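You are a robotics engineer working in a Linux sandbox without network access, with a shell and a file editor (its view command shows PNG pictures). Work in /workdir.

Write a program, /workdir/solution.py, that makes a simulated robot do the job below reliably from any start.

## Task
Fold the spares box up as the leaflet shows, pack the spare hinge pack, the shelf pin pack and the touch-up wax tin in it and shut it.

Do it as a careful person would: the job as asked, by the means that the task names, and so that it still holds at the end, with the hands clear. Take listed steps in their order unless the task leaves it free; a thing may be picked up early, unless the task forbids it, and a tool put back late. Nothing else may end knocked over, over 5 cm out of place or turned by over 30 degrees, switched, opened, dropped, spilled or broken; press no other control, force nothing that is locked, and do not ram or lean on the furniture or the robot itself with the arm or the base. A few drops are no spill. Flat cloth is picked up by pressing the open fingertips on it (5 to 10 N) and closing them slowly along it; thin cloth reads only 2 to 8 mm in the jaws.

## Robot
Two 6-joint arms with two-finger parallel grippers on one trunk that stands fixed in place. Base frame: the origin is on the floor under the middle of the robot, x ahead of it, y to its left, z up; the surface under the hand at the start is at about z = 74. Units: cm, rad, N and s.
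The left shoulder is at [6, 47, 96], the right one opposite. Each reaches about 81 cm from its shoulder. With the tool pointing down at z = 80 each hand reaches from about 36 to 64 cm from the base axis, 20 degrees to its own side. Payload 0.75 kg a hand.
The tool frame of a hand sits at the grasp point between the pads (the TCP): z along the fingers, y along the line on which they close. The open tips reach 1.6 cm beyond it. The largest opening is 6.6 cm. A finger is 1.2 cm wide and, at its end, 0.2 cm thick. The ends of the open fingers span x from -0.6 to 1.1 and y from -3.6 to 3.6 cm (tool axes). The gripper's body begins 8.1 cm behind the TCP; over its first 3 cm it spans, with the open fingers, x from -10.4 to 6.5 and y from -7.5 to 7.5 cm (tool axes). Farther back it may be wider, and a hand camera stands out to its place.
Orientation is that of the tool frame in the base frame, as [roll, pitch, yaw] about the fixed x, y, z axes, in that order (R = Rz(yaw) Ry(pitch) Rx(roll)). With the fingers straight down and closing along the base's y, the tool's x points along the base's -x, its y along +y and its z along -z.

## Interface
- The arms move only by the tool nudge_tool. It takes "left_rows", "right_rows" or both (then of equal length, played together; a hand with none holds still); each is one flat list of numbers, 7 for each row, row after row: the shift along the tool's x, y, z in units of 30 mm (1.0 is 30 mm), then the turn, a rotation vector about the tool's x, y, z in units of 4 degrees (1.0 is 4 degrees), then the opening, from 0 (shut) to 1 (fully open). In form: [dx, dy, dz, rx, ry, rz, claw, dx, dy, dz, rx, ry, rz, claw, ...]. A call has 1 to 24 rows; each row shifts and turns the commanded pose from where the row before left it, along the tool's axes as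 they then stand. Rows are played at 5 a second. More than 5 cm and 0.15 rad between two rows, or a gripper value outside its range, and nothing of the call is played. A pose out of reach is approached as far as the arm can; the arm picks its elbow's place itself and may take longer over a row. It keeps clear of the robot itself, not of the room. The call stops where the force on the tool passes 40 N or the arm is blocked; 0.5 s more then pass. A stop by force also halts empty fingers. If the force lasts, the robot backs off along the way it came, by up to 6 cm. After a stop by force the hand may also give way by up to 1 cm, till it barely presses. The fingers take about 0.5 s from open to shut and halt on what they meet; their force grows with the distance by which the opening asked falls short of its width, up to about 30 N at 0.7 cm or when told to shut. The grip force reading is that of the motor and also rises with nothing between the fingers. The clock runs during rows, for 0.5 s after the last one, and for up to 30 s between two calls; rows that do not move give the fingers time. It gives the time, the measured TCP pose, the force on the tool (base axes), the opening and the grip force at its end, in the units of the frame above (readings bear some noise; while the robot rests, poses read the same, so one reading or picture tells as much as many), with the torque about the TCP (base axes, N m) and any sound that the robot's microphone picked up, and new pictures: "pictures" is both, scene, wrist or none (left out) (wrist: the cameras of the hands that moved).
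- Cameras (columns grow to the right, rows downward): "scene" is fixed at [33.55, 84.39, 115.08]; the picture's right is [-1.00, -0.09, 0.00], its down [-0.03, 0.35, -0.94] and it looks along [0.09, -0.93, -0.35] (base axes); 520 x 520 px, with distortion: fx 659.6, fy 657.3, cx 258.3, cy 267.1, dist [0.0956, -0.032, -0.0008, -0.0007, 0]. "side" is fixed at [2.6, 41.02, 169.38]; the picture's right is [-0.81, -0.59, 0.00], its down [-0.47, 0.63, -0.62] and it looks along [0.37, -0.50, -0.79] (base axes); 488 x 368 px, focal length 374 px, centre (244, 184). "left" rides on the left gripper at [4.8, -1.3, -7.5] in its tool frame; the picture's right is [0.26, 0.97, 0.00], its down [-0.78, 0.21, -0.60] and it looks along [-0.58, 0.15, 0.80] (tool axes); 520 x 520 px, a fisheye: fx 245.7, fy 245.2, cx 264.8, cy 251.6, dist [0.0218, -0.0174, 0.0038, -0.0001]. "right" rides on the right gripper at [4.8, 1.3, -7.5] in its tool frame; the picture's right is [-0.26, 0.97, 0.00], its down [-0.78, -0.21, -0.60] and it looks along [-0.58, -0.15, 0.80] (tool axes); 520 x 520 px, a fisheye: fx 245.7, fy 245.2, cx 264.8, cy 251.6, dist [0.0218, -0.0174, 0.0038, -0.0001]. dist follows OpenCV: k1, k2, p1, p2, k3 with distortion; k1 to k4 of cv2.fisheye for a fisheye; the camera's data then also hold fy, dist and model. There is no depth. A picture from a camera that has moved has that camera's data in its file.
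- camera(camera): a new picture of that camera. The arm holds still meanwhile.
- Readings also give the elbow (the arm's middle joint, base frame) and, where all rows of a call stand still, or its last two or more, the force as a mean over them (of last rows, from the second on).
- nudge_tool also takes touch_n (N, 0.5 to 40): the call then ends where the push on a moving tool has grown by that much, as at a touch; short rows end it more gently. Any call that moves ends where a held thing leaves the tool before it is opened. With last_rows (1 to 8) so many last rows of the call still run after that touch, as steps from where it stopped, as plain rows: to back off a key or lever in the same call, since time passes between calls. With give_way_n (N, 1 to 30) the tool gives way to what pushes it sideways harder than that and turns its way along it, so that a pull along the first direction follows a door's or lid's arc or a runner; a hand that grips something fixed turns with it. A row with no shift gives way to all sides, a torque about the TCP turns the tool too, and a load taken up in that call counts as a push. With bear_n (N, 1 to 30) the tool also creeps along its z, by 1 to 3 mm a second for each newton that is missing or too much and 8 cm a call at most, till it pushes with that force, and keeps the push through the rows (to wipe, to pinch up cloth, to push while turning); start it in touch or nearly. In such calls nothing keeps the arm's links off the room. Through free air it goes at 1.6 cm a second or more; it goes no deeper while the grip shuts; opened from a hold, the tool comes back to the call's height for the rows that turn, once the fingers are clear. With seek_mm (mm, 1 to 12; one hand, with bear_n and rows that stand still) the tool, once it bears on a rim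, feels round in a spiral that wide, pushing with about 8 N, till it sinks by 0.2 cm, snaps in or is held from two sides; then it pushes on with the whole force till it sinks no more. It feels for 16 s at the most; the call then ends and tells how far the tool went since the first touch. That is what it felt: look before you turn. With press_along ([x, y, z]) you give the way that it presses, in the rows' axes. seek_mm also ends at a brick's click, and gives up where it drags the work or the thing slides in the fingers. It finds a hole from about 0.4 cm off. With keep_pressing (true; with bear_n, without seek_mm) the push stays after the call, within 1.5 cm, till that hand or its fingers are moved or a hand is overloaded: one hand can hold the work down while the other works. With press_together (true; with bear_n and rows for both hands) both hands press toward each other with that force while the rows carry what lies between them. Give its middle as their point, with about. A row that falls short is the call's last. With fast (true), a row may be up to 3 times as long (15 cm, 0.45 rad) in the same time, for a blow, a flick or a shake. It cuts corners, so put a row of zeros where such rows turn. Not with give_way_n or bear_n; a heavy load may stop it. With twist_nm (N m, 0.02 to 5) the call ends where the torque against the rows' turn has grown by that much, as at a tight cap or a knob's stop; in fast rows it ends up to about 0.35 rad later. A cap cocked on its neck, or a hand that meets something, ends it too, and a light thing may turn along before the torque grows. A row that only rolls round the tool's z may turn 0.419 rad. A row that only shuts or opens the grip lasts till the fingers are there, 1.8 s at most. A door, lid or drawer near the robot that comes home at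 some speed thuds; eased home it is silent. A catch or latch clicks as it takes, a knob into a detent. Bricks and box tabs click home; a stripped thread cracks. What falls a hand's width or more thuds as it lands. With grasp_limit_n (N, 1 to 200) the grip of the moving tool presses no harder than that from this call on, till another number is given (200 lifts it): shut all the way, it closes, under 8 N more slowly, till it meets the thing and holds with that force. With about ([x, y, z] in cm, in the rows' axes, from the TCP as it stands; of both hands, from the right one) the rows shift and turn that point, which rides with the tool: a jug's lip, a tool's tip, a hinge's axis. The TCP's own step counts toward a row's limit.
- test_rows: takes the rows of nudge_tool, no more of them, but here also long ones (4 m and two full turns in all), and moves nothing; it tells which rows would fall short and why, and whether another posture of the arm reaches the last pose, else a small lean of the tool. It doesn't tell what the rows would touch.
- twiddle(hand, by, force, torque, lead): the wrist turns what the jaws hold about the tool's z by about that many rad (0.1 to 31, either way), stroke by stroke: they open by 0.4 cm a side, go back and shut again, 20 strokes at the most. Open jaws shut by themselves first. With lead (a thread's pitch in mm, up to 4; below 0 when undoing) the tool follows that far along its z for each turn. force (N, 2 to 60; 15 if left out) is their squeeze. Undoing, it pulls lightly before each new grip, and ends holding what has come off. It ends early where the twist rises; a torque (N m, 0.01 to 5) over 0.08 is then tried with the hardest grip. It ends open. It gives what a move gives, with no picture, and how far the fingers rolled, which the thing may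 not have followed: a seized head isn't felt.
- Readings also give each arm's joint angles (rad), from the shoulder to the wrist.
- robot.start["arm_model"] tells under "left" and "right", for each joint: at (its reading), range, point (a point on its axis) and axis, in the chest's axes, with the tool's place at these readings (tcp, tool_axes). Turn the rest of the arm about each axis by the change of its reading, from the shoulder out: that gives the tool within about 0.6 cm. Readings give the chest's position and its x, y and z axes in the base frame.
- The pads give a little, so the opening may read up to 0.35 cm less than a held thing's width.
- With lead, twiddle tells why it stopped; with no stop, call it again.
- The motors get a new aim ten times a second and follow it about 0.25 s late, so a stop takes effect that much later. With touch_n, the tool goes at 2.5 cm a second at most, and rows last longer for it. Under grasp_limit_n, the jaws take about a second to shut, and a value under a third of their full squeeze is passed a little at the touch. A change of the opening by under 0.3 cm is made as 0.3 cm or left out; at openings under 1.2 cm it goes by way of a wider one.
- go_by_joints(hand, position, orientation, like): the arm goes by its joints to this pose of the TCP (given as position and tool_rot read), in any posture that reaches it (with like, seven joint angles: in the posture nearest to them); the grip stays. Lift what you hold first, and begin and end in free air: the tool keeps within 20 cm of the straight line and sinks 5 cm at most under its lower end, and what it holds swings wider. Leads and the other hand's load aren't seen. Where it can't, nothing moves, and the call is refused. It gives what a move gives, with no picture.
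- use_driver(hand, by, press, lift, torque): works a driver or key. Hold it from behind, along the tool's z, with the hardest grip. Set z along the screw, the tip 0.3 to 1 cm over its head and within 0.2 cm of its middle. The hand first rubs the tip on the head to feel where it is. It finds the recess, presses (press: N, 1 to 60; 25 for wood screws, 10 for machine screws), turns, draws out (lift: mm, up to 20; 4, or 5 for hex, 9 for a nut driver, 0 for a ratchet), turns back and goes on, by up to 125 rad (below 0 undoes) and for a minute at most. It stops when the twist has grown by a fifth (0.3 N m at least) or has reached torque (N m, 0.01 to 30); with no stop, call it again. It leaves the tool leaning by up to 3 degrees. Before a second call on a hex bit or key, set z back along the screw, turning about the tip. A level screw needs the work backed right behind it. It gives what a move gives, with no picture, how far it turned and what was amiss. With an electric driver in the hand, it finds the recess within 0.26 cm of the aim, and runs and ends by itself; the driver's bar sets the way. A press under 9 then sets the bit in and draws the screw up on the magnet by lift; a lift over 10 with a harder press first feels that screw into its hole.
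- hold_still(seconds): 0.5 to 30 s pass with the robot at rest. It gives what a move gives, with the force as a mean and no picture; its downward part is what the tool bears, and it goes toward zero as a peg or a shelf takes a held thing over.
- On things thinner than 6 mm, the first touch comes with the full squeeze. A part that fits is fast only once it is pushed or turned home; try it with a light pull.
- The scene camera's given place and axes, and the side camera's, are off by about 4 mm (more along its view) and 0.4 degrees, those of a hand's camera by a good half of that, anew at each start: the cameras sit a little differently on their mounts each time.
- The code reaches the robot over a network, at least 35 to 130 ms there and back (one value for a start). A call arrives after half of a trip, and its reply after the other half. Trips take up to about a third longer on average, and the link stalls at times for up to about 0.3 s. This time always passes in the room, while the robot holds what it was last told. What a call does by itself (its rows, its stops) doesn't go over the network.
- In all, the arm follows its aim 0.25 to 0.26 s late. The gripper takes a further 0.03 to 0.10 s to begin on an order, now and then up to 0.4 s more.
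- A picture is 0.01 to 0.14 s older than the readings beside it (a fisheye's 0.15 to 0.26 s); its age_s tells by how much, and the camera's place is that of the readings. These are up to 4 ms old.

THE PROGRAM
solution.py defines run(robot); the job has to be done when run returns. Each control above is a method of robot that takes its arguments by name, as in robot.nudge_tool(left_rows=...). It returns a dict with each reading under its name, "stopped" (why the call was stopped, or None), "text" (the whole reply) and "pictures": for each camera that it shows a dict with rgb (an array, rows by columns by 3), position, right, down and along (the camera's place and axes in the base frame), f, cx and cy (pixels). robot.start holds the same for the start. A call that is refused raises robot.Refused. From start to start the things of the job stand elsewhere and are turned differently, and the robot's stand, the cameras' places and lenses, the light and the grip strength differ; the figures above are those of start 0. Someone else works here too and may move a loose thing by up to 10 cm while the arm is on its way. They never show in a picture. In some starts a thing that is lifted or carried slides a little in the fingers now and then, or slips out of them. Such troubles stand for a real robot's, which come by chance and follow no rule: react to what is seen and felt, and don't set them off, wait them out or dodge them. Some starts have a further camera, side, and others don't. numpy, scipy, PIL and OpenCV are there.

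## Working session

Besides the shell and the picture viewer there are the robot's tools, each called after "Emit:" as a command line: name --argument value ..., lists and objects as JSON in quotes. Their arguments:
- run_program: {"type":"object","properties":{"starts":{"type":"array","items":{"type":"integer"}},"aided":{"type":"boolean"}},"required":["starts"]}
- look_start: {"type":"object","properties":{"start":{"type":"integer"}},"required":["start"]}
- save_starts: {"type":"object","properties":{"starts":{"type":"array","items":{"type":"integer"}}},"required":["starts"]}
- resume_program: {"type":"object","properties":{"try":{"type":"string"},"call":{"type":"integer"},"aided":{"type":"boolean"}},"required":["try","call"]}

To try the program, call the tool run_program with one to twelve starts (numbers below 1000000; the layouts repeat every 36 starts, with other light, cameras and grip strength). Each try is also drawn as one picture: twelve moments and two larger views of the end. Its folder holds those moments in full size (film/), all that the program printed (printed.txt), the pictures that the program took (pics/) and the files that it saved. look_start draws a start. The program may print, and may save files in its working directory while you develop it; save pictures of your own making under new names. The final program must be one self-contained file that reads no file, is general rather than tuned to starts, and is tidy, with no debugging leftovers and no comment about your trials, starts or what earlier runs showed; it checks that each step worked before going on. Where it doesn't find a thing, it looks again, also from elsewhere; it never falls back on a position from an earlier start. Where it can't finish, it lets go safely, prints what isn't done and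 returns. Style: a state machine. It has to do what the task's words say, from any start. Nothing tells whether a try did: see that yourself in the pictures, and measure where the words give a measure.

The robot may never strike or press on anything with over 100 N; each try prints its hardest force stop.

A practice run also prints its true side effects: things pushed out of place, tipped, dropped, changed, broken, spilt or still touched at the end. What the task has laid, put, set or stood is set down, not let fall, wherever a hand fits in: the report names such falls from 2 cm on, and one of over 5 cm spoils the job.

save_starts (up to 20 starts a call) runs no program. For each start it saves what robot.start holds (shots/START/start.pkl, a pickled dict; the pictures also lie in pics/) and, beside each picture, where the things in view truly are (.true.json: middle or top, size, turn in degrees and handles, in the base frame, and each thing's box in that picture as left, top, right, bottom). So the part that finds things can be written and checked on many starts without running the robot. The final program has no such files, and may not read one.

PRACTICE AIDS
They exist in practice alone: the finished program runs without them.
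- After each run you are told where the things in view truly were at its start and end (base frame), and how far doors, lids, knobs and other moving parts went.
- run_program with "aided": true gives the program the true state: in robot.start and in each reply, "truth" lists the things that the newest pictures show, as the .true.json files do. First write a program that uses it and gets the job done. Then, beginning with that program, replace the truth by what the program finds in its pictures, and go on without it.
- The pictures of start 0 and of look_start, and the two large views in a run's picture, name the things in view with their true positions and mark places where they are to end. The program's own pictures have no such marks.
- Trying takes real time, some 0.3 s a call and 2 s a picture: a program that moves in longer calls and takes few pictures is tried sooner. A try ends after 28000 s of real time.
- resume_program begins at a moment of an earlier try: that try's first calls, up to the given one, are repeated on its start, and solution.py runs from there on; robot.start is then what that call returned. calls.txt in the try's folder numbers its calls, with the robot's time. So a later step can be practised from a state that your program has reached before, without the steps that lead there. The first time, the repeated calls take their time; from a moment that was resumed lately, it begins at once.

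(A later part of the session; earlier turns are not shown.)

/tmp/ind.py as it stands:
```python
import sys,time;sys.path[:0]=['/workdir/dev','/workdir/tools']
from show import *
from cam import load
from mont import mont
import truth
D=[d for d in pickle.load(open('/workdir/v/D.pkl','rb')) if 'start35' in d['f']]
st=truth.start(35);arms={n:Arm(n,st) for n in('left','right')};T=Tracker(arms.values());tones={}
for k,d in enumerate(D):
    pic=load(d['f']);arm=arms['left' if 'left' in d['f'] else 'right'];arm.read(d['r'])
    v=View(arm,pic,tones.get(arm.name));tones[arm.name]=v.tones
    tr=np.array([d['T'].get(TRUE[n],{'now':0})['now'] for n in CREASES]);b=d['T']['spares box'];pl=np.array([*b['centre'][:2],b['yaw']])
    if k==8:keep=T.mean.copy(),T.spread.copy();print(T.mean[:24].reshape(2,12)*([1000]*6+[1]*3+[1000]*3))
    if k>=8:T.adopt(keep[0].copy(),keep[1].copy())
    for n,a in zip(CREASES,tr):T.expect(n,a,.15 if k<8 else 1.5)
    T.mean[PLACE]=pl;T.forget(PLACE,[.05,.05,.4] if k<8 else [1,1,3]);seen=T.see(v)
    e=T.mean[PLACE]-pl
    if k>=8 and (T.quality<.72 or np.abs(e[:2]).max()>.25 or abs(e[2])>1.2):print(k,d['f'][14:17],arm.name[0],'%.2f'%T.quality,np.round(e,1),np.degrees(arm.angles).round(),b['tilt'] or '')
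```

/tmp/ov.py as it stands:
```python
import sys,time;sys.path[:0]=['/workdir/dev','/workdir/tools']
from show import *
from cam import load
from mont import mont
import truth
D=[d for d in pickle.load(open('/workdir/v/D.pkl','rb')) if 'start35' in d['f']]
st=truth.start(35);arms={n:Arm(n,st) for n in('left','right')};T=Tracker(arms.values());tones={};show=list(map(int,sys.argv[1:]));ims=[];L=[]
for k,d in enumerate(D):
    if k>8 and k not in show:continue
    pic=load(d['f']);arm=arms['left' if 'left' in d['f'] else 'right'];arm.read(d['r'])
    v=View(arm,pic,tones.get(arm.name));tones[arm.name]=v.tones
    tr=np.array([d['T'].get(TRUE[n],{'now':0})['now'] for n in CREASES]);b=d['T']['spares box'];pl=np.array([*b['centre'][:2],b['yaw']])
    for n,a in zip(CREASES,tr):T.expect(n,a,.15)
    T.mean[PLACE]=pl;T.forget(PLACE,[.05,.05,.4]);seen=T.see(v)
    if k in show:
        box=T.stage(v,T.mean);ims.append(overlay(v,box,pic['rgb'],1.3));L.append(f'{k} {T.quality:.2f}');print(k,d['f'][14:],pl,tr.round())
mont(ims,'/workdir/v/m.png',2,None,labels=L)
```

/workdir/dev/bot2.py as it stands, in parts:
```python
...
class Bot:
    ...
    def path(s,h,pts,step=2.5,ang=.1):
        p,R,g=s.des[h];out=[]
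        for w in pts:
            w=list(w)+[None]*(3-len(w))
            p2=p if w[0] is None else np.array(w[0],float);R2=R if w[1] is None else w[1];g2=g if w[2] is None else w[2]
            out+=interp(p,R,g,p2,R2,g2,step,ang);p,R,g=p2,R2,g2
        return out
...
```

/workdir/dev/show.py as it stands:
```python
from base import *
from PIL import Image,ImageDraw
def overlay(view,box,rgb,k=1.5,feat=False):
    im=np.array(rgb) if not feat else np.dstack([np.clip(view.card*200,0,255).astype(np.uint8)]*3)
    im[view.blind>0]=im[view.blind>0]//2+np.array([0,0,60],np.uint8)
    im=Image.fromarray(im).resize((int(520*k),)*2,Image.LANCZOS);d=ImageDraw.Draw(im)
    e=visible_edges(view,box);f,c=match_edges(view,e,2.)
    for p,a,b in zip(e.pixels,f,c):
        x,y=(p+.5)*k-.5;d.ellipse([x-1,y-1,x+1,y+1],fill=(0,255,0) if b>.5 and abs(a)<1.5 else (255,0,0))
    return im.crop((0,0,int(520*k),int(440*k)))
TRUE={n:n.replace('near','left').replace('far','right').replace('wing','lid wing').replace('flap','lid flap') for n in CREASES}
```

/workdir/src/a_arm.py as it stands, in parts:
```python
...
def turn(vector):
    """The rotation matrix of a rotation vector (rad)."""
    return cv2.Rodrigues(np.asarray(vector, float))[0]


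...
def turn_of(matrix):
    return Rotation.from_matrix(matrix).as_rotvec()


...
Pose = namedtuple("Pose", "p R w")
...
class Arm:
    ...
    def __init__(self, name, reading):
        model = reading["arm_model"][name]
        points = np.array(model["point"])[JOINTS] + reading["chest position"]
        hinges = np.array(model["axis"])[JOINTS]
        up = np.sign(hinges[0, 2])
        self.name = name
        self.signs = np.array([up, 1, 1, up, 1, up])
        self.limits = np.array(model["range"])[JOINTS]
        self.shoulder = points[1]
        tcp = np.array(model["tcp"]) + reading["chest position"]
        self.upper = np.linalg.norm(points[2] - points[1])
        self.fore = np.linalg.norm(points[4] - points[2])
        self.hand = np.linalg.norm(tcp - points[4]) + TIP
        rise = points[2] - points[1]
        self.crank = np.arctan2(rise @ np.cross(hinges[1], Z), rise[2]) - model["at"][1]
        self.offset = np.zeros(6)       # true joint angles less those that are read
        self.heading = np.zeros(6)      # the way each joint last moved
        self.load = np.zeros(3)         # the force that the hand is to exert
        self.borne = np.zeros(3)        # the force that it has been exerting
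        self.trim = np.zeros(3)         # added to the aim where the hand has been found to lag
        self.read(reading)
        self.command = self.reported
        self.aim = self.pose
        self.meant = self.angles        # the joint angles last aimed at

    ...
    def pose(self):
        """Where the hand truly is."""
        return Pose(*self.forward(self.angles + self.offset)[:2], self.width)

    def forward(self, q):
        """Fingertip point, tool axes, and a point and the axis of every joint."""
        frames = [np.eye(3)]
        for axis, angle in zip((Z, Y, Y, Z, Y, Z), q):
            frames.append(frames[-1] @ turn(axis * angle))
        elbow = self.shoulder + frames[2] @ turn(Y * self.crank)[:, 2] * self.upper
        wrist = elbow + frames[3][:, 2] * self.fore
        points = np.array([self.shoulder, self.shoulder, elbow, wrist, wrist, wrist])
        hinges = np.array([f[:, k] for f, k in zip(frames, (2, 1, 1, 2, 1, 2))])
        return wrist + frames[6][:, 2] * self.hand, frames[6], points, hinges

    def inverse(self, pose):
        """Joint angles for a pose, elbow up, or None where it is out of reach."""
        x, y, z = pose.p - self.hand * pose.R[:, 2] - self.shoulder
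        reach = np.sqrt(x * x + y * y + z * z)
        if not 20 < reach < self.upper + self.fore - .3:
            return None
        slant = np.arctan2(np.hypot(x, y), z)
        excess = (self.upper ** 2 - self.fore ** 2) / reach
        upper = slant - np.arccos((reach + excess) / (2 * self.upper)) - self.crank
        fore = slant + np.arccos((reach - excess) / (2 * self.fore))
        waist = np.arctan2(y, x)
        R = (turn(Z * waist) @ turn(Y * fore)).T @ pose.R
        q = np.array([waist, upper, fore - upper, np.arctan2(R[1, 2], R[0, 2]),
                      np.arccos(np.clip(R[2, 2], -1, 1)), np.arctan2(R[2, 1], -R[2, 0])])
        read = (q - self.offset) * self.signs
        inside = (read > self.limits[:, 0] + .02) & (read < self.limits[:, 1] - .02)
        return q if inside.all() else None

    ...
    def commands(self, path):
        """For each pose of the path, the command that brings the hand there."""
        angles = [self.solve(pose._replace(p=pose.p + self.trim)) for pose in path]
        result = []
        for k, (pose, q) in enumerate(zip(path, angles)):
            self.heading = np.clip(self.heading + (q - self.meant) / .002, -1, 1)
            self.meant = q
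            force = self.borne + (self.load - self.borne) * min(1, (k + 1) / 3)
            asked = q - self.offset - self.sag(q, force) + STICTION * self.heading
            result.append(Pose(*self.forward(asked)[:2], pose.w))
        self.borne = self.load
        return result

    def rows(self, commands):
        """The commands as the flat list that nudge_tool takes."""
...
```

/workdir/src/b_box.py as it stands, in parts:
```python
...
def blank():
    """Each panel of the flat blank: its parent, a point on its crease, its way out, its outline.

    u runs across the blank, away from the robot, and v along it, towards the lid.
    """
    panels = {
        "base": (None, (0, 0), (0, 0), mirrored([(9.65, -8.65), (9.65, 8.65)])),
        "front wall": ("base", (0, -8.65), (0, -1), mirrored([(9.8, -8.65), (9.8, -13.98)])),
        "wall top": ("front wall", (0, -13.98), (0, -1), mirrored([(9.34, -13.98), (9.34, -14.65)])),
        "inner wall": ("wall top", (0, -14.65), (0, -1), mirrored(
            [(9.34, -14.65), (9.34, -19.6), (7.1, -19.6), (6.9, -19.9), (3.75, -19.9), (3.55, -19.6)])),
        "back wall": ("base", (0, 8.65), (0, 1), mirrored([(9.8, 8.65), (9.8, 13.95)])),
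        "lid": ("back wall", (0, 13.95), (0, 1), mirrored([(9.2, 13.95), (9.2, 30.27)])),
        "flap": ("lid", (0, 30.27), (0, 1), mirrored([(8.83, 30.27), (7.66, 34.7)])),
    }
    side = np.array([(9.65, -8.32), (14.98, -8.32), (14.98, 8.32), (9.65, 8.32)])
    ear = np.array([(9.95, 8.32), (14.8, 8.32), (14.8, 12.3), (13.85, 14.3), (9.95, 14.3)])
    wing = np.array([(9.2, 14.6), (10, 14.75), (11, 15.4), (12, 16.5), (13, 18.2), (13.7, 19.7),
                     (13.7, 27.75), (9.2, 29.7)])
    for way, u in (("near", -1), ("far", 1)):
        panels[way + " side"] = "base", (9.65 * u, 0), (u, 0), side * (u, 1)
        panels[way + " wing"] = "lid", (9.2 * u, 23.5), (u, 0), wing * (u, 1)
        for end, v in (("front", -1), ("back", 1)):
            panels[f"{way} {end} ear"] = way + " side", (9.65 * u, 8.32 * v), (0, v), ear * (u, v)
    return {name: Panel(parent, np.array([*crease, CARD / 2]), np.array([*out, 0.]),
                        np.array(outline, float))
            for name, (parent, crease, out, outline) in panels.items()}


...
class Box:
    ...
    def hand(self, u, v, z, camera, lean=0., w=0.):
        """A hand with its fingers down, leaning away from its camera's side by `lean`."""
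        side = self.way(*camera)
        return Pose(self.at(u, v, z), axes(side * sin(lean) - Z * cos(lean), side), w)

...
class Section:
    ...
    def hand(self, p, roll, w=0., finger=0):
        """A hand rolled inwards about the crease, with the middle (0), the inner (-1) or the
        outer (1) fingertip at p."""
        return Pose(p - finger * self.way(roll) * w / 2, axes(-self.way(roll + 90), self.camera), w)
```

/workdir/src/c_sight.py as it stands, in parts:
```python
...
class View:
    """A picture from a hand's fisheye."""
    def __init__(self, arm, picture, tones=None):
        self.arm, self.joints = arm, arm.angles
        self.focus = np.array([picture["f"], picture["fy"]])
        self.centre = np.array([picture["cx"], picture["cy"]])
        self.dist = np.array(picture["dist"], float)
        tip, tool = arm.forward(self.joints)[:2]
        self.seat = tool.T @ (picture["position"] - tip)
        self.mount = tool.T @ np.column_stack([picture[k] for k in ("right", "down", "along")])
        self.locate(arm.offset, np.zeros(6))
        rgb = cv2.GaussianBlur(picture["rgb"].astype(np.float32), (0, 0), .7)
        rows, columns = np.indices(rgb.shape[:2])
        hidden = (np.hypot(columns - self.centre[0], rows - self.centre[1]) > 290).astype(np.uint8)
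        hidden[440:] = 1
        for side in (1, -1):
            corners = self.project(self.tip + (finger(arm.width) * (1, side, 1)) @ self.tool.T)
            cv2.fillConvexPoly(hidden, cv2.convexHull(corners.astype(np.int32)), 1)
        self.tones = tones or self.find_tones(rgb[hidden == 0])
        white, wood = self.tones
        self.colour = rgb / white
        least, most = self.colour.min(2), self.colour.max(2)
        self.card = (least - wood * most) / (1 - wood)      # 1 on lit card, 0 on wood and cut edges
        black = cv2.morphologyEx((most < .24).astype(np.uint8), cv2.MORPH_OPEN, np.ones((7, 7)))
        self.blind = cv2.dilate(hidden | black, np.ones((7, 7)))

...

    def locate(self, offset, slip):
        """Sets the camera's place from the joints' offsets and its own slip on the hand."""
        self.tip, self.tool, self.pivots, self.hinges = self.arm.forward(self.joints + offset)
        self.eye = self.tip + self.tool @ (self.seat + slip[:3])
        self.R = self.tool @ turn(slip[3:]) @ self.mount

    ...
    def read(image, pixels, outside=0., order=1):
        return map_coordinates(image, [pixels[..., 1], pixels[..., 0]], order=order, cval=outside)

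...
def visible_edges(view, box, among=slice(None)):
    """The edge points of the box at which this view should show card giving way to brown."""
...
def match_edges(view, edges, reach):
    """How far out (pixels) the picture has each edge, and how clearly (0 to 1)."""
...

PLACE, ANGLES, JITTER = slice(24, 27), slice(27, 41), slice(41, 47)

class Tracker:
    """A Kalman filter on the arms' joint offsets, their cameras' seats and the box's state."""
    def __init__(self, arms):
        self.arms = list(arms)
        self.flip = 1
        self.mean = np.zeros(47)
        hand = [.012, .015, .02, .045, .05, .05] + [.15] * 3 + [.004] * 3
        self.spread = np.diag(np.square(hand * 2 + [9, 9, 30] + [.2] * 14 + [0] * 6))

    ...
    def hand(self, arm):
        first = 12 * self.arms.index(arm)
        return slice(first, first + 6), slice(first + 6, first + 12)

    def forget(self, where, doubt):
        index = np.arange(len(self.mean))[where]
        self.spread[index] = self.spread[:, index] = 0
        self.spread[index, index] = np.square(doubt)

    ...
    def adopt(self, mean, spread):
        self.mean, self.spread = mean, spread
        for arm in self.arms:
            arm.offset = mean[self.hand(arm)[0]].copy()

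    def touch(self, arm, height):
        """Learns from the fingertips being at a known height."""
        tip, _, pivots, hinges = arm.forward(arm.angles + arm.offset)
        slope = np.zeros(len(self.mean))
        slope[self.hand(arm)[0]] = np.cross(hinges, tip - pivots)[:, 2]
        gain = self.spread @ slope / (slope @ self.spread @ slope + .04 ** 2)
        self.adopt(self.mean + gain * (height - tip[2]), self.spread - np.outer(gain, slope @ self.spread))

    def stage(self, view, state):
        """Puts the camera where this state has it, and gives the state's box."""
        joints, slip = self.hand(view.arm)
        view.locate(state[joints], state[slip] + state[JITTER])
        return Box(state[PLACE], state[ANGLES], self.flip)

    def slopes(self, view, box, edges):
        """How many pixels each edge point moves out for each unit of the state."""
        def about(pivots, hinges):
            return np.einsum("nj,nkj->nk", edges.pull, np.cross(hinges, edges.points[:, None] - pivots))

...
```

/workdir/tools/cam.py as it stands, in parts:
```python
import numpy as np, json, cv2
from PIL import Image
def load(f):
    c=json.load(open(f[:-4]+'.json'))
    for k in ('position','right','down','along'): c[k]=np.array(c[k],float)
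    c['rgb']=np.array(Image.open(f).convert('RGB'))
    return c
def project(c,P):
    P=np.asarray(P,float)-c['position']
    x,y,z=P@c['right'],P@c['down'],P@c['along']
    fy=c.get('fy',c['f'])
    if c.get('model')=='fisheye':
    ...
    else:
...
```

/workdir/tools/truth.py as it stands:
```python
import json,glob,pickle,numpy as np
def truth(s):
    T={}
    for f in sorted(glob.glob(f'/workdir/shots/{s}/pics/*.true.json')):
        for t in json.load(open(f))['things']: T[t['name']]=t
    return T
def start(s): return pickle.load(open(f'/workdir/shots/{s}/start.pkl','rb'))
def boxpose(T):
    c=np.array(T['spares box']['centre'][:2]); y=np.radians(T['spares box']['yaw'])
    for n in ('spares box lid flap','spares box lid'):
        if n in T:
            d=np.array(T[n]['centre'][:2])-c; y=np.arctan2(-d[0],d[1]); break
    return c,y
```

```bash
cd /workdir; cat > /tmp/cal1.py <<'E'
import sys,time;sys.path[:0]=['/workdir/dev','/workdir/tools']
from show import *
from cam import load
import truth
OUT={}
for start in (32,25,12):
    d=f'/workdir/runs/053_start{start}';L=pickle.load(open(d+'/log.pkl','rb'))
    pics=sorted(p for p in glob.glob(d+'/pics/*.png') if not os.path.basename(p).startswith('000'));cams=[i for i,e in enumerate(L) if e['kind']=='camera']
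    TT={}
    for e in L:TT.update(e['T'])
    # least squares place from all panel centres
    c=np.array(TT['spares box']['centre'][:2]);A=[];B=[]
    for n,(u,v) in {'lid':(0,22.11),'lid flap':(0,32.48),'inner wall':(0,-17.27),'front wall':(0,-11.31),'back wall':(0,11.3),'wall top':(0,-14.31),'spares box':(0,0)}.items():
        if n in TT:A+=[[1,0,-v,0],[0,1,0,v]];B+=TT[n]['centre'][:2]
    x=np.linalg.lstsq(np.array(A),np.array(B))[0];pl=np.array([x[0],x[1],np.degrees(np.arctan2(x[2],x[3]))]);print(start,pl,np.hypot(x[2],x[3]))
    st=truth.start(start);arms={n:Arm(n,st) for n in('left','right')};tones={};rows=[]
    for p,i in zip(pics,cams):
        pic=load(p);arm=arms['left' if 'left' in p else 'right'];arm.read(L[i-1]['r']);T=Tracker(arms.values())
        T.mean[:12]=T.mean[12:24]=[-.005,-.012,.022,0,-.05,0]+[0]*6
        v=View(arm,pic,tones.get(arm.name));tones[arm.name]=v.tones
        T.mean[PLACE]=pl;T.forget(PLACE,[.001]*3);T.forget(JITTER,[.3]*3+[.01]*3)
        best=None
        for a,b in((0,0),(.05,.05),(-.05,.05),(.05,-.05),(-.05,-.05)):
            s0=T.mean.copy();j=T.hand(arm)[0].start;s0[j+3]+=a;s0[j+5]+=b;r=T.fit(v,s0,(25,20,14,9,6,4))
            if best is None or r[0]>best[0]:best=r
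            if r[0]>.85:break
        q,state,spread=best[:3];box=T.stage(v,state);e=visible_edges(v,box);f,cl=match_edges(v,e,3.);S=T.slopes(v,box,e)[:,JITTER];w=cl**2*(np.abs(f)<1.5)
        rows.append(dict(arm=arm.name,q=arm.angles,eye=v.eye,R=v.R,tool=v.tool,info=S.T@(S*w[:,None]),quality=q,seat=v.seat,mount=v.mount,rms=np.sqrt(np.average(f**2,weights=w)),pos=pic['position'],rep=arm.reported))
    OUT[start]=rows;print(np.array([r['quality'] for r in rows]).round(2),np.mean([r['rms'] for r in rows]))
    print('seat spread',np.std([r['seat'] for r in rows if r['arm']=='left'],axis=0))
pickle.dump(OUT,open('/workdir/v/cal.pkl','wb'))
E
python3 /tmp/cal1.py
cat > /tmp/cal2.py <<'E'
import sys,time;sys.path[:0]=['/workdir/dev','/workdir/tools']
from base import *
import truth
from scipy.optimize import least_squares
O=pickle.load(open('/workdir/v/cal.pkl','rb'))
def model(arm,r,P):
    q=r['q'];tau=arm.sag(q,0*Z)/SOFTNESS
    d=P.get('off',0)+P.get('gain',0)*(q-[0,.6,1.4,0,1,0])+P.get('flex',0)*tau*np.array([1,.1,.3,1,1,1])+P.get('play',0)*np.tanh(tau/.03)+P.get('dir',0)*r['dir']
    keep=arm.upper,arm.fore,arm.hand
    if 'len' in P:arm.upper+=P['len'][0]*30;arm.fore+=P['len'][1]*30
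    tip,tool=arm.forward(q+d)[:2];arm.upper,arm.fore,arm.hand=keep
    if 'tilt' in P:Rt=turn([*P['tilt'],0]);tip=arm.shoulder+Rt@(tip-arm.shoulder);tool=Rt@tool
    if 'base' in P:tip=tip+P['base']*30
    s=P.get('seat',np.zeros(6))
    return tip+tool@(r['seat']+s[:3]*10),tool@turn(s[3:]*.3)@r['mount']
SZ=dict(off=6,gain=6,flex=6,play=6,dir=6,len=2,tilt=2,base=3,seat=6)
def fit(start,name,terms,verbose=False):
    arm=Arm(name,truth.start(start));R=[r for r in O[start] if r['arm']==name]
    for a,b in zip([R[0]]+R,R):b['dir']=np.sign(b['q']-a['q'])
    R=[r for r in R if r['quality']>.8]
    Ws=[np.linalg.cholesky(np.linalg.inv(np.linalg.inv(r['info']*.3+np.eye(6)*1e-3)+np.diag([.02**2]*3+[.001**2]*3))).T for r in R]
    un=lambda x:dict(zip(terms,np.split(x,np.cumsum([SZ[t] for t in terms])[:-1])))
    def errs(x):
        P=un(x);E=[]
        for r in R:
            eye,Rc=model(arm,r,P);E.append(np.r_[r['tool'].T@(r['eye']-eye),r['tool'].T@turn_of(r['R']@Rc.T)])
        return E
    f=lambda x:np.r_[np.concatenate([W@e for W,e in zip(Ws,errs(x))]),x/.05]
    s=least_squares(f,np.zeros(sum(SZ[t] for t in terms)));E=np.array(errs(s.x))
    if verbose:print(start,name,*[f'{k}{np.round(v*1000).astype(int)}' for k,v in un(s.x).items()])
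    return np.sqrt(np.mean(s.fun**2)),np.sqrt((E[:,:3]**2).sum(1).mean())
if __name__=='__main__':
  for extra in([],['gain'],['flex'],['play'],['dir'],['len'],['tilt'],['base'],['base','tilt'],['base','len'],['flex','play']):
    print(extra,np.array([fit(s,n,['off','seat']+extra) for s in O for n in('left','right')]).T.round(2).tolist())
E
python3 /tmp/cal2.py
```

```text
32 [34.8  -5.73 -2.42] 1.00054653215888
[0.88 0.9  0.95 0.85 0.89 0.86 0.89 0.93 0.94 0.9  0.92 0.91 0.92 0.89 0.93 0.94 0.92 0.91 0.92 0.92 0.89 0.88 0.89 0.91 0.93 0.92 0.88 0.91 0.92 0.9  0.93 0.92 0.93 0.93 0.91 0.92 0.92 0.94 0.92
 0.92 0.92 0.94 0.9  0.93] 0.3414048406436446
seat spread [0.12 0.08 0.05]
25 [ 39.66 -10.04   1.6 ] 1.000835675714372
[0.91 0.91 0.94 0.92 0.9  0.83 0.91 0.88 0.89 0.9  0.78 0.92 0.92 0.92 0.89 0.88 0.94 0.94 0.88 0.85 0.93 0.85 0.93 0.93 0.91 0.91 0.92 0.91 0.92 0.92 0.94 0.92 0.91 0.91 0.9  0.92 0.92 0.92 0.93
 0.91 0.93 0.92 0.94 0.93] 0.3670788084270109
seat spread [0.08 0.06 0.05]
12 [ 36.33 -11.98   1.32] 0.9996502641043356
[0.9  0.91 0.91 0.87 0.91 0.94 0.94 0.92 0.9  0.93 0.91 0.88 0.94 0.92 0.94 0.93 0.91 0.94 0.93 0.91 0.91 0.91 0.92 0.92 0.93 0.91 0.92 0.92 0.89 0.93 0.93 0.91 0.91 0.91 0.92 0.92 0.92 0.92 0.92
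 0.92 0.93 0.94 0.82 0.94] 0.36441177234016475
seat spread [0.1  0.09 0.04]
[] [[1.05, 1.39, 0.67, 1.3, 1.4, 1.76], [0.15, 0.26, 0.15, 0.38, 0.22, 0.28]]
['gain'] [[0.95, 0.99, 0.6, 0.95, 1.3, 1.6], [0.14, 0.19, 0.14, 0.42, 0.21, 0.27]]
['flex'] [[0.97, 1.14, 0.62, 1.02, 1.34, 1.62], [0.15, 0.22, 0.14, 0.41, 0.22, 0.27]]
['play'] [[0.99, 1.34, 0.64, 1.21, 1.36, 1.71], [0.15, 0.27, 0.14, 0.38, 0.22, 0.27]]
['dir'] [[1.01, 1.26, 0.63, 1.19, 1.36, 1.69], [0.15, 0.24, 0.14, 0.38, 0.22, 0.27]]
['len'] [[0.92, 0.94, 0.57, 1.11, 1.27, 1.65], [0.14, 0.17, 0.13, 0.4, 0.21, 0.27]]
['tilt'] [[0.96, 1.36, 0.66, 1.23, 1.28, 1.61], [0.16, 0.25, 0.15, 0.39, 0.19, 0.27]]
['base'] [[0.6, 0.7, 0.58, 0.9, 0.73, 1.0], [0.15, 0.16, 0.13, 0.42, 0.28, 0.36]]
['base', 'tilt'] [[0.54, 0.67, 0.57, 0.89, 0.61, 0.85], [0.12, 0.16, 0.13, 0.42, 0.22, 0.29]]
['base', 'len'] [[0.57, 0.62, 0.53, 0.81, 0.68, 0.98], [0.15, 0.15, 0.13, 0.42, 0.27, 0.36]]
['flex', 'play'] [[0.93, 1.11, 0.6, 0.99, 1.3, 1.56], [0.15, 0.22, 0.14, 0.41, 0.22, 0.27]]
```

```bash
cd /workdir; cat > /tmp/cal3.py <<'E'
import sys;sys.path[:0]=['/tmp']
from cal2 import *
for terms in (['off','seat','base'],['off','seat','base','tilt','len','flex']):
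  for s in O:
    for n in('left','right'):print(np.round(fit(s,n,terms,True),2))
for s in O:
  st=truth.start(s)
  for n in('left','right'):
    arm=Arm(n,st);R=[r for r in O[s] if r['arm']==n];E=np.array([r['rep'].p-arm.forward(r['q'])[0] for r in R]);print(s,n,arm.shoulder,arm.upper,arm.fore,arm.hand,E.mean(0),E.std(0))
m=st['arm_model']['left'];print(np.array(m['point']),np.array(m['axis']),m['at'],m['tcp'])
E
python3 /tmp/cal3.py
```

```text
32 left off[ -1  -2  -3   8 -22 -24] seat[ 10  -4 -18   9  -6  -3] base[-17   0  -5]
[0.6  0.15]
32 right off[ -9   6  -8  32 -34  53] seat[-3 -4 22 -1  2 16] base[-25  -4   3]
[0.7  0.16]
25 left off[  1  -3   2  -2 -10  11] seat[ -8  20  17  -7 -14   0] base[-6  1 -1]
[0.58 0.13]
25 right off[ 14   4  -6 -49  35  33] seat[ 21   6 -10  -7   5   6] base[15  7  0]
[0.9  0.42]
12 left off[-14  -1  -6  48 -34 -10] seat[ 14  28 -12 -14   8   0] base[-25  -5  -5]
[0.73 0.28]
12 right off[  6  -4   4 -12 -60  18] seat[ 20  11 -28  -9 -14   2] base[-33   2   0]
[1.   0.36]
32 left off[  0 -13   0   9 -23 -22] seat[ 11  -4 -18   8  -5  -5] base[-16  -3   0] tilt[0 4] len[-4  4] flex[ 0  8  0 -1  3  6]
[0.48 0.12]
32 right off[ -9  17 -13  32 -35  52] seat[-5 -2 18  0  5 17] base[-21   0   5] tilt[ 0 -1] len[-3 -8] flex[ 0 -7  0 -1  4 46]
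[0.56 0.15]
25 left off[  2 -12   6  -2 -10  11] seat[ -7  20   8  -7 -13   1] base[-3 -4 -3] tilt[2 2] len[-6 -1] flex[ 0  5  0 -3 -1  4]
[0.51 0.12]
25 right off[ 13   8 -16 -49  35  32] seat[ 22   7 -13  -7   4   6] base[16 11  2] tilt[-1  2] len[-4 -3] flex[ 0 -5  7 -1 -3 38]
[0.76 0.42]
12 left off[-13  -6  -3  49 -33  -8] seat[ 16  26 -25 -16  10  -5] base[-20 -11  -6] tilt[-2  5] len[-5 -3] flex[ 0  5 -2 -2  1 16]
[0.56 0.21]
12 right off[  5  -9   2 -16 -61  17] seat[ 19  11 -19 -10 -15   3] base[-28   7   9] tilt[-4 12] len[-4 -5] flex[ 0 -1  1  3  5 51]
[0.76 0.28]
32 left [ 6.   47.   96.01] 30.584680805919813 30.00368977309291 21.573009287536017 [-0.01  0.   -0.01] [0.03 0.03 0.03]
32 right [  6.   -47.    96.01] 30.587085510064547 29.99498791465001 21.57186771436262 [ 0.01 -0.   -0.02] [0.02 0.02 0.04]
25 left [ 6.02 47.   96.01] 30.588962061501853 30.001089980199055 21.57259622582903 [-0.03 -0.02 -0.01] [0.04 0.03 0.04]
25 right [  6.02 -47.    96.01] 30.579957488525068 29.999703331866467 21.572115561452172 [-0.03  0.02 -0.  ] [0.03 0.03 0.03]
12 left [ 5.99 47.01 96.  ] 30.579589598292518 30.004361349643823 21.573217066862313 [ 0.   -0.02  0.01] [0.04 0.03 0.03]
12 right [  5.99 -46.99  96.  ] 30.58371625555011 29.99511293527664 21.572165631197834 [ 0.01 -0.    0.01] [0.03 0.03 0.02]
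[[ 6.   47.   -4.8 ]
 [ 6.   47.    0.  ]
 [ 6.   47.    0.  ]
 [15.1  29.57 23.42]
 [24.2  12.13 27.05]
 [28.75  3.41 28.86]
 [28.65  3.57 18.39]] [[ 0.    0.   -1.  ]
 [ 0.89  0.46  0.  ]
 [ 0.    0.    0.  ]
 [ 0.89  0.46  0.  ]
 [-0.46  0.87 -0.18]
 [ 0.89  0.46 -0.  ]
 [ 0.01 -0.02  1.  ]] [1.08978, 0.50248, 0.0, 0.88628, 0.00087, 1.77116, 1.0849] [28.57, 3.72, 8.89]
```

```bash
cd /workdir; python3 - <<'E'
s=open('src/a_arm.py').read()
s=s.replace("""        self.heading = np.zeros(6) ""","""        self.stand = np.zeros(3)        # how far the arm truly stands from where it is said to
        self.heading = np.zeros(6) """)
s=s.replace("""        elbow = self.shoulder + frames[2] @ turn(Y * self.crank)[:, 2] * self.upper
        wrist = elbow + frames[3][:, 2] * self.fore
        points = np.array([self.shoulder, self.shoulder, elbow, wrist, wrist, wrist])""","""        shoulder = self.shoulder + self.stand
        elbow = shoulder + frames[2] @ turn(Y * self.crank)[:, 2] * self.upper
        wrist = elbow + frames[3][:, 2] * self.fore
        points = np.array([shoulder, shoulder, elbow, wrist, wrist, wrist])""")
s=s.replace("pose.R[:, 2] - self.shoulder\n","pose.R[:, 2] - self.shoulder - self.stand\n")
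s=s.replace("""            result.append(Pose(*self.forward(asked)[:2], pose.w))""","""            tip, R = self.forward(asked)[:2]
            result.append(Pose(tip - self.stand, R, pose.w))""")
open('src/a_arm.py','w').write(s)
s=open('src/c_sight.py').read()
s=s.replace('''(picture["position"] - tip)''','''(picture["position"] - tip + arm.stand)''')
s=s.replace("self.locate(arm.offset, np.zeros(6))","self.locate(arm.offset, np.zeros(6), arm.stand)")
s=s.replace('''    def locate(self, offset, slip):
        """Sets the camera's place from the joints' offsets and its own slip on the hand."""
        self.tip, self.tool, self.pivots, self.hinges = self.arm.forward(self.joints + offset)
''','''    def locate(self, offset, slip, stand):
        """Sets the camera's place from the arm's errors and the camera's slip on the hand."""
        tip, self.tool, pivots, self.hinges = self.arm.forward(self.joints + offset)
        self.tip, self.pivots = tip + stand - self.arm.stand, pivots + stand - self.arm.stand
''')
s=s.replace("slice(24, 27), slice(27, 41), slice(41, 47)","slice(30, 33), slice(33, 47), slice(47, 53)").replace("np.zeros(47)","np.zeros(53)")
s=s.replace("hand = [.012, .015, .02, .045, .05, .05] + [.15] * 3 + [.004] * 3","hand = [.01, .008, .008, .04, .04, .04] + [.17] * 3 + [.003] * 3 + [.3, .15, .12]")
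s=s.replace('''        first = 12 * self.arms.index(arm)
        return slice(first, first + 6), slice(first + 6, first + 12)''','''        """Where the state has an arm's joint offsets, its camera's slip and its stand."""
        first = 15 * self.arms.index(arm)
        return slice(first, first + 6), slice(first + 6, first + 12), slice(first + 12, first + 15)''')
s=s.replace("            arm.offset = mean[self.hand(arm)[0]].copy()","            arm.offset, _, arm.stand = (mean[part].copy() for part in self.hand(arm))")
s=s.replace('''        slope[self.hand(arm)[0]] = np.cross(hinges, tip - pivots)[:, 2]
''','''        joints, _, stand = self.hand(arm)
        slope[joints], slope[stand] = np.cross(hinges, tip - pivots)[:, 2], Z
''')
s=s.replace('''        joints, slip = self.hand(view.arm)
        view.locate(state[joints], state[slip] + state[JITTER])''','''        joints, slip, stand = self.hand(view.arm)
        view.locate(state[joints], state[slip] + state[JITTER], state[stand])''')
s=s.replace('''        joints, slip = self.hand(view.arm)
        result = np.zeros((len(edges.points), len(self.mean)))
        result[:, joints] = -about(view.pivots, view.hinges)
''','''        joints, slip, stand = self.hand(view.arm)
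        result = np.zeros((len(edges.points), len(self.mean)))
        result[:, joints], result[:, stand] = -about(view.pivots, view.hinges), -edges.pull
''')
open('src/c_sight.py','w').write(s)
E
sed -i 's/T.mean\[:24\].reshape(2,12)\*(\[1000\]\*6+\[1\]\*3+\[1000\]\*3)/T.mean[:30].reshape(2,15)*([1000]*6+[1]*3+[1000]*3+[1]*3)/' /tmp/ind.py /tmp/ev.py /tmp/geo.py
sed -i 's/arms.values());tones={};show/arms.values());T.spread[12,12]=T.spread[27,27]=1;tones={};show/' /tmp/ov.py
sed -i 's/arms.values());tones={}/arms.values());T.spread[12,12]=T.spread[27,27]=1;tones={}/' /tmp/ind.py
python3 /tmp/ind.py | head -30;  python3 /tmp/ov.py 59 100 102 107 112 122 >/dev/null; python3 - <<'E'
from PIL import Image
im=Image.open('/workdir/v/m.png');print(im.size)
E
```

```text
[[  3.7   -1.27   2.68 -28.98 -54.9   63.59  -0.11   0.03   0.15  -1.29  -1.1    0.36  -1.02   0.    -0.05]
 [-11.13  -1.87   3.8   49.16 -42.87  48.31  -0.1    0.08  -0.15  -0.53  -0.22   0.12  -0.61  -0.13   0.01]]
22 024 l 0.92 [-0.  -0.3  0. ] [-35.  49.  55.   1.  79.  61.] 
23 024 l 0.92 [ 0.  -0.3  0.5] [-35.  48.  57.   1.  78.  61.] 
25 024 l 0.92 [-0.1 -0.3  0.2] [-35.  47.  59.   1.  77.  58.] 
33 025 l 0.92 [-0.  -0.3 -0.1] [-35.  52.  50.   1.  81.  61.] 
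34 025 l 0.91 [-0.1 -0.3  0.3] [-35.  52.  50.   2.  81.  61.] 
59 027 r 0.67 [-0.  0.  0.] [ 34.  40.  74.   4.  64. 120.] 
60 027 r 0.65 [ 0.2  0.1 -0.1] [ 52.  18. 111.   3.  46. 138.] 
96 040 r 0.81 [ 0.   0.3 -0. ] [44. 35. 83. -3. 65. 43.] 
97 041 r 0.80 [-0.   0.3  0. ] [44. 35. 83. -3. 65. 43.] 
99 042 r 0.75 [-0.1  0.3 -0. ] [ 44.  33.  81.  -3.  69. -46.] 
100 042 l 0.64 [ 0.   0.3 -0.2] [-58.  64.  39. -12.  63.  37.] 
102 043 r 0.68 [ 0.   0.2 -0.3] [44. 42. 85. -3. 56. 44.] 
107 044 l 0.66 [-0.1 -0.1  0.6] [ -39.   35.   85.  -19.   52. -120.] 
111 044 l 0.72 [ 0.  -0.3  0.1] [-37.  50.  54.   2.  79.  50.] 
112 044 l 0.60 [ 0.  -0.2 -0. ] [-37.  49.  56.   1.  78.  49.] 
115 044 l 0.83 [-0.4 -0.3 -0.8] [ -36.   39.   76.  -10.   62. -124.] 
117 044 l 0.70 [-0.1 -0.   0.1] [-41.  28.  95.   2.  61. -47.] 
119 045 r 0.85 [0.3 0.  0.5] [ 51.  47.  63.  22.  52. 124.] 
122 045 r 0.34 [0. 0. 0.] [ 43.  40.  94.  33.  35. 102.] 
124 045 l 0.28 [0. 0. 0.] [-12.  31. 122. -88.  69.  58.] 
128 046 r 0.29 [0. 0. 0.] [ 26.  26. 117.  72.  44.  51.] 
129 046 r 0.54 [-0.   0.1  0.3] [ 25.  16. 116.  61.  48.  66.] 
133 047 l 0.81 [-0.1 -0.3  0. ] [-45.  24.  61.   1.  98. -49.] 
135 047 r 0.69 [0.2 0.1 0.5] [ 55.  66.  44.  21.  50. 129.] 2
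136 047 l 0.64 [-0.4 -0.4 -0.4] [ -30.   33.   86.  -11.   58. -117.] 2
142 047 l 0.62 [-0.1 -0.1 -0.1] [-58.  52.  40.   2.  90.  26.] 
144 047 l 0.70 [-0.1 -0.4  0.4] [-34.  12. 100.  -1.  69. -38.] 
145 047 r 0.57 [-0.   0.2  0.2] [ 24.  26. 113.  65.  49.  55.] 
(1352, 1716)
```

View /workdir/v/m.png

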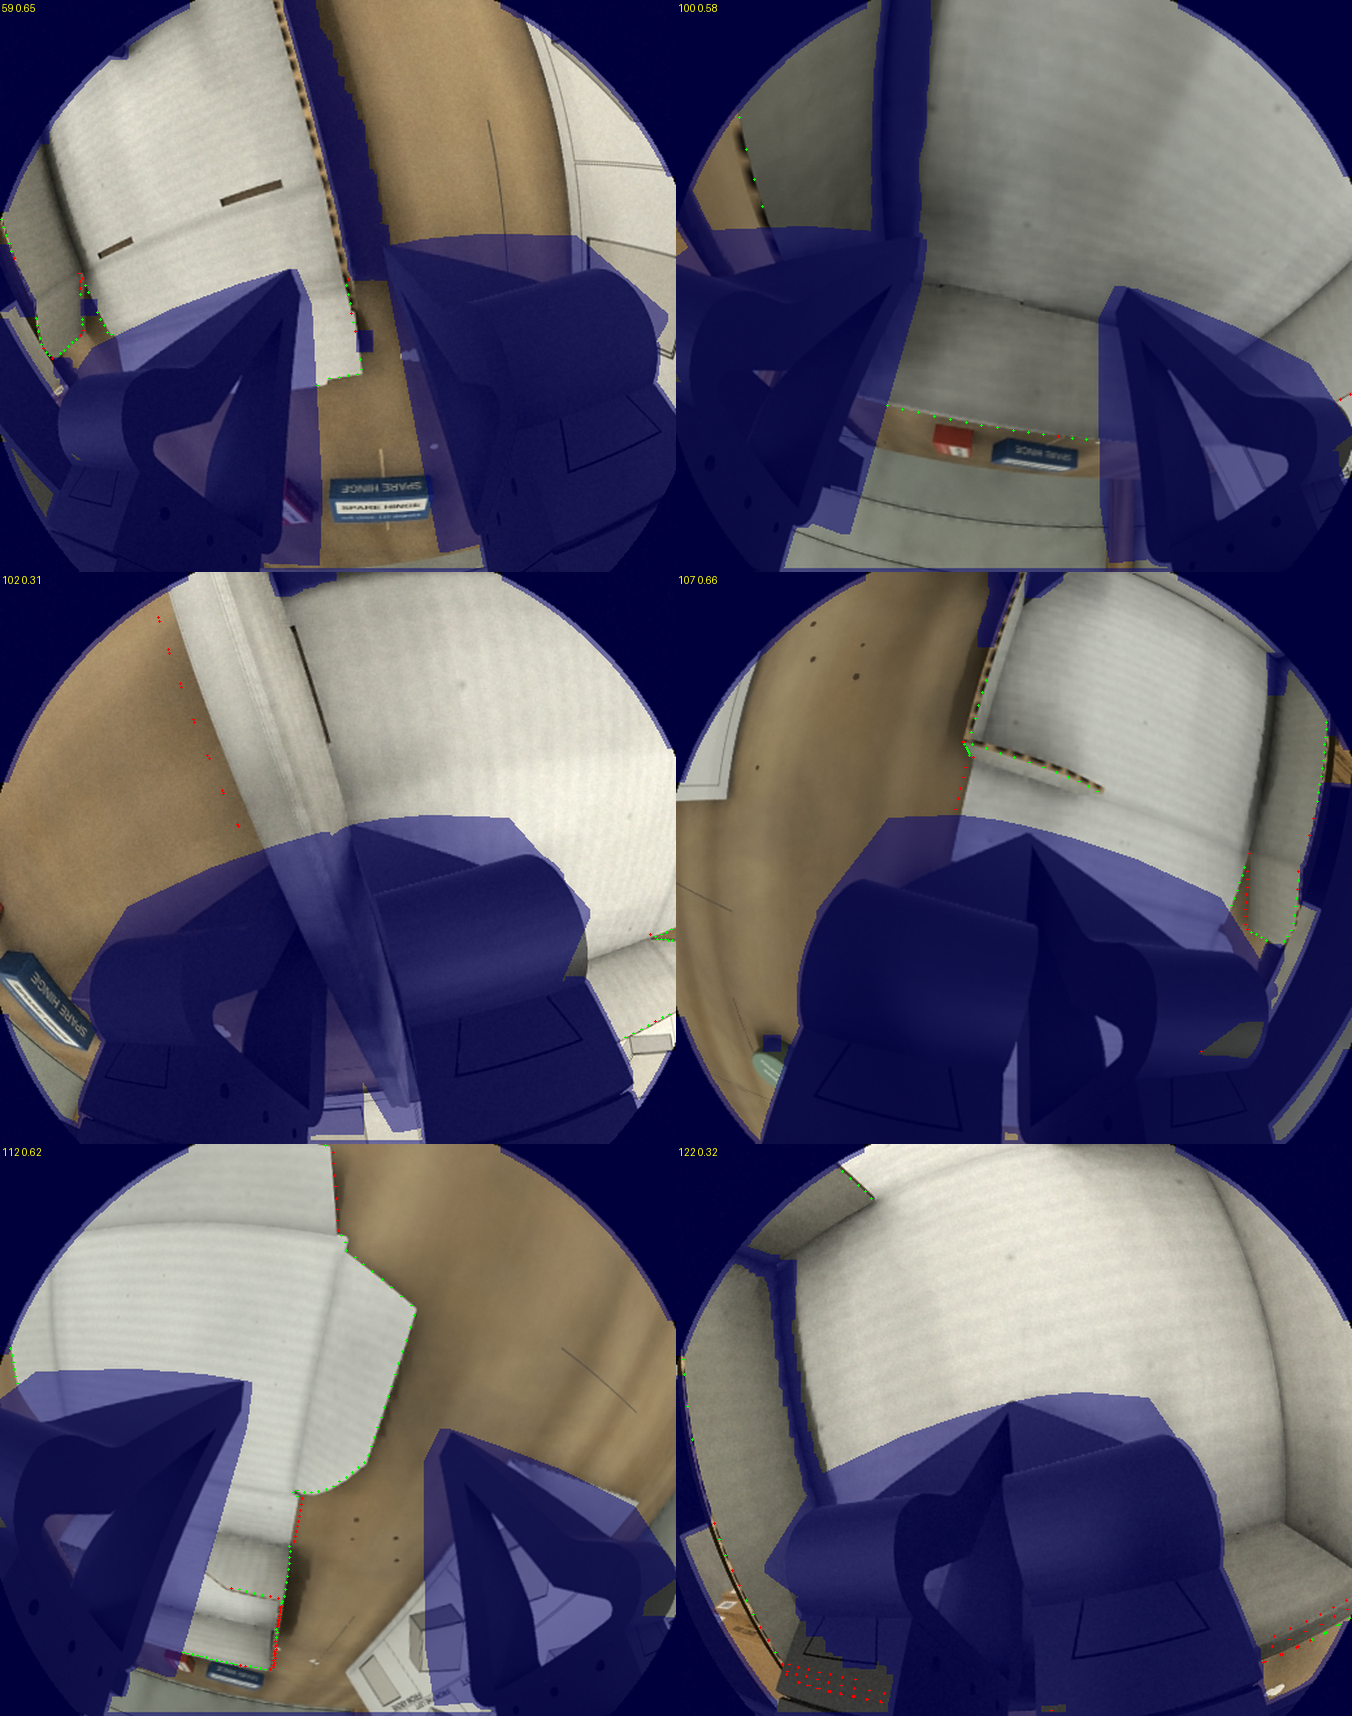

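```bash
cd /workdir; sed -i 's/mirrored(\[(9.8, 8.65), (9.8, 13.95)\])/mirrored([(9.65, 8.65), (9.65, 13.95)])/' src/b_box.py; ls runs/047_start35; for r in 029 030 032 034 036 037 040 041 042 043 044 047; do echo "== $r"; f=$(ls runs/${r}_start35/*.py 2>/dev/null | head -1); [ -n "$f" ] && sed -n '/^FROM/p;/^def job/,$p' $f; done
```

```text
calls.txt
film
film.png
log.pkl
pics
printed.txt
solution.py
== 029
FROM='026',194
def job(s):
    F,B=s.front,s.back
    s.hold(B,0,4)
    s.push(F,'right side',152,dwell=20)
    s.release(B)
    s.drag(41,-5.5,6);s.park(B)
    s.flange(F,'left side',want=24)
    s.hold(B,0,4)
    s.push(F,'left side',152,dwell=20)
    s.release(B)
    for pusher,holder,sv in((F,B,-1),(B,F,1)):
        for su in(1,-1):
            s.park(pusher);s.clamp(holder,su,-6*sv);s.ear2(pusher,su,sv,146,lean=22 if su>0 else 12,dwell=15);s.unclamp(holder)
    s.park(F);s.hold(B,0,3.5,lean=35);s.look(F)
    s.wall(F)
== 030
FROM='029',301
def job(s):
    F,B=s.front,s.back
    s.park(F);s.hold(B,0,3.5,lean=35);s.look(F)
    s.wall(F)
== 032
FROM='030',308
def job(s):
    F,B=s.front,s.back
    s.wall(F)
== 034
FROM='030',308
def job(s):
    F,B=s.front,s.back
    s.wall(F)
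== 036
FROM='030',308
def job(s):
    F,B=s.front,s.back
    s.wall(F)
== 037
FROM='030',308
def job(s):
    F,B=s.front,s.back
    s.wall(F)
== 040
FROM='030',308
def job(s):
    F,B=s.front,s.back
    s.wall(F)
== 041
FROM='040',330
def job(s):
    F,B=s.front,s.back
    s.release(B);s.park(B);s.tamp(F,28)
== 042
FROM='041',346
def job(s):
    F,B=s.front,s.back
    s.park(F)
    for u in(-4,4):
        s.rig.swing(B,s.hand(u,-1,9,(0,1),20));s.rig.go(B,s.hand(u,-5,2.2,(0,1),20),rest=3);s.look(B);s.rig.go(B,s.hand(u,-1,9,(0,1),20))
    s.park(B);s.rig.swing(F,s.hand(0,-8.3,9,(-1,0),0));s.rig.go(F,s.hand(0,-8.3,.8,(-1,0),0,3),step=1)
    s.rig.grip(F,0,rest=3);print(s.spy.angles(),F.width,s.sounds());s.look(F)
    for k in range(3):
        s.rig.bear(F,-10*Z);s.rig.grip(F,1.2,rest=2);print(s.spy.angles(),F.width,s.sounds());s.rig.bear(F,0*Z);s.rig.go(F,s.hand(0,-8.3,2+k,(-1,0),0,1.6));s.rig.grip(F,0,rest=3);print(s.spy.angles(),F.width,s.sounds())
        s.rig.go(F,s.hand(0,-8.3,2+k,(-1,0),0,0)._replace(R=spin(s.box.way(1,0),-10)@F.aim.R),angle=2,rest=2);print(s.spy.angles(),F.width,s.sounds())
        s.rig.go(F,s.hand(0,-8.3,2+k,(-1,0),0,0),angle=2)
    s.rig.grip(F,3);s.rig.shift(F,7*Z);s.look(F)
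== 043
FROM='041',346
def job(s):
    F,B=s.front,s.back
    s.park(F)
    for u in():
        s.rig.swing(B,s.hand(u,-1,9,(0,1),20));s.rig.go(B,s.hand(u,-5,2.2,(0,1),20),rest=3);s.look(B);s.rig.go(B,s.hand(u,-1,9,(0,1),20))
    s.park(B);s.rig.swing(F,s.hand(0,-8.3,9,(-1,0),0));s.rig.go(F,s.hand(0,-8.3,.8,(-1,0),0,3),step=1)
    s.rig.grip(F,0,rest=3);print(s.spy.angles(),F.width,s.sounds());s.look(F)
    for k in range(3):
        s.rig.bear(F,-10*Z);s.rig.grip(F,1.2,rest=2);print(s.spy.angles(),F.width,s.sounds());s.rig.bear(F,0*Z);s.rig.go(F,s.hand(0,-8.3,2+k,(-1,0),0,1.6));s.rig.grip(F,0,rest=3);print(s.spy.angles(),F.width,s.sounds())
        s.rig.go(F,s.hand(0,-8.3,2+k,(-1,0),0,0)._replace(R=spin(s.box.way(1,0),-10)@F.aim.R),angle=2,rest=2);print(s.spy.angles(),F.width,s.sounds())
        s.rig.go(F,s.hand(0,-8.3,2+k,(-1,0),0,0),angle=2)
    s.rig.grip(F,3);s.rig.shift(F,7*Z);s.look(F)
== 044
FROM='043',376
def job(s):
    F,B=s.front,s.back
    s.slide(F,35.5,-2,0)
    for su in(1,-1):
        s.park(B);s.clamp(F,su,-1.5,lean=15);s.ear2(B,su,1,152,lean=20 if su>0 else 12,dwell=15);s.unclamp(F)
    s.park(B);s.slide(F,40,-10,0);s.park(F)
    for n in('right lid wing','left lid wing'): s.flange(B,n,want=24)
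    s.park(B);s.hold(F,0,16.2,lean=30)
    for n in('right lid wing','left lid wing'): s.push2(B,n,148,(0,-1),dwell=15)
    s.push2(B,'lid flap',168,(-1,0),lean=0,dwell=30)
    s.park(B);s.release(F);s.look(F)
== 047
FROM='044',457
def job(s):
    F,B=s.front,s.back
    s.slide(F,39,-5,0);s.hold(F,0,-2,lean=25);s.backwall(B);s.park(B);s.release(F);s.hold(F,0,16.2,lean=30);s.look(F)
    for n in('right lid wing','left lid wing'): s.push2(B,n,150,(0,-1),dwell=15)
    s.push2(B,'lid flap',128,(-1,0),lean=0)
    s.park(B);s.release(F);s.look(F)
    s.pack(F,'spare hinge pack',3.6,0);s.pack(F,'shelf pin pack',-3.8,-3.1);s.park(F);s.pack(B,'touch-up wax tin',-3.8,3.3)
    s.park(B);s.brace(F);s.look(F);s.lidlift2(B);s.shut3(B,F)
```

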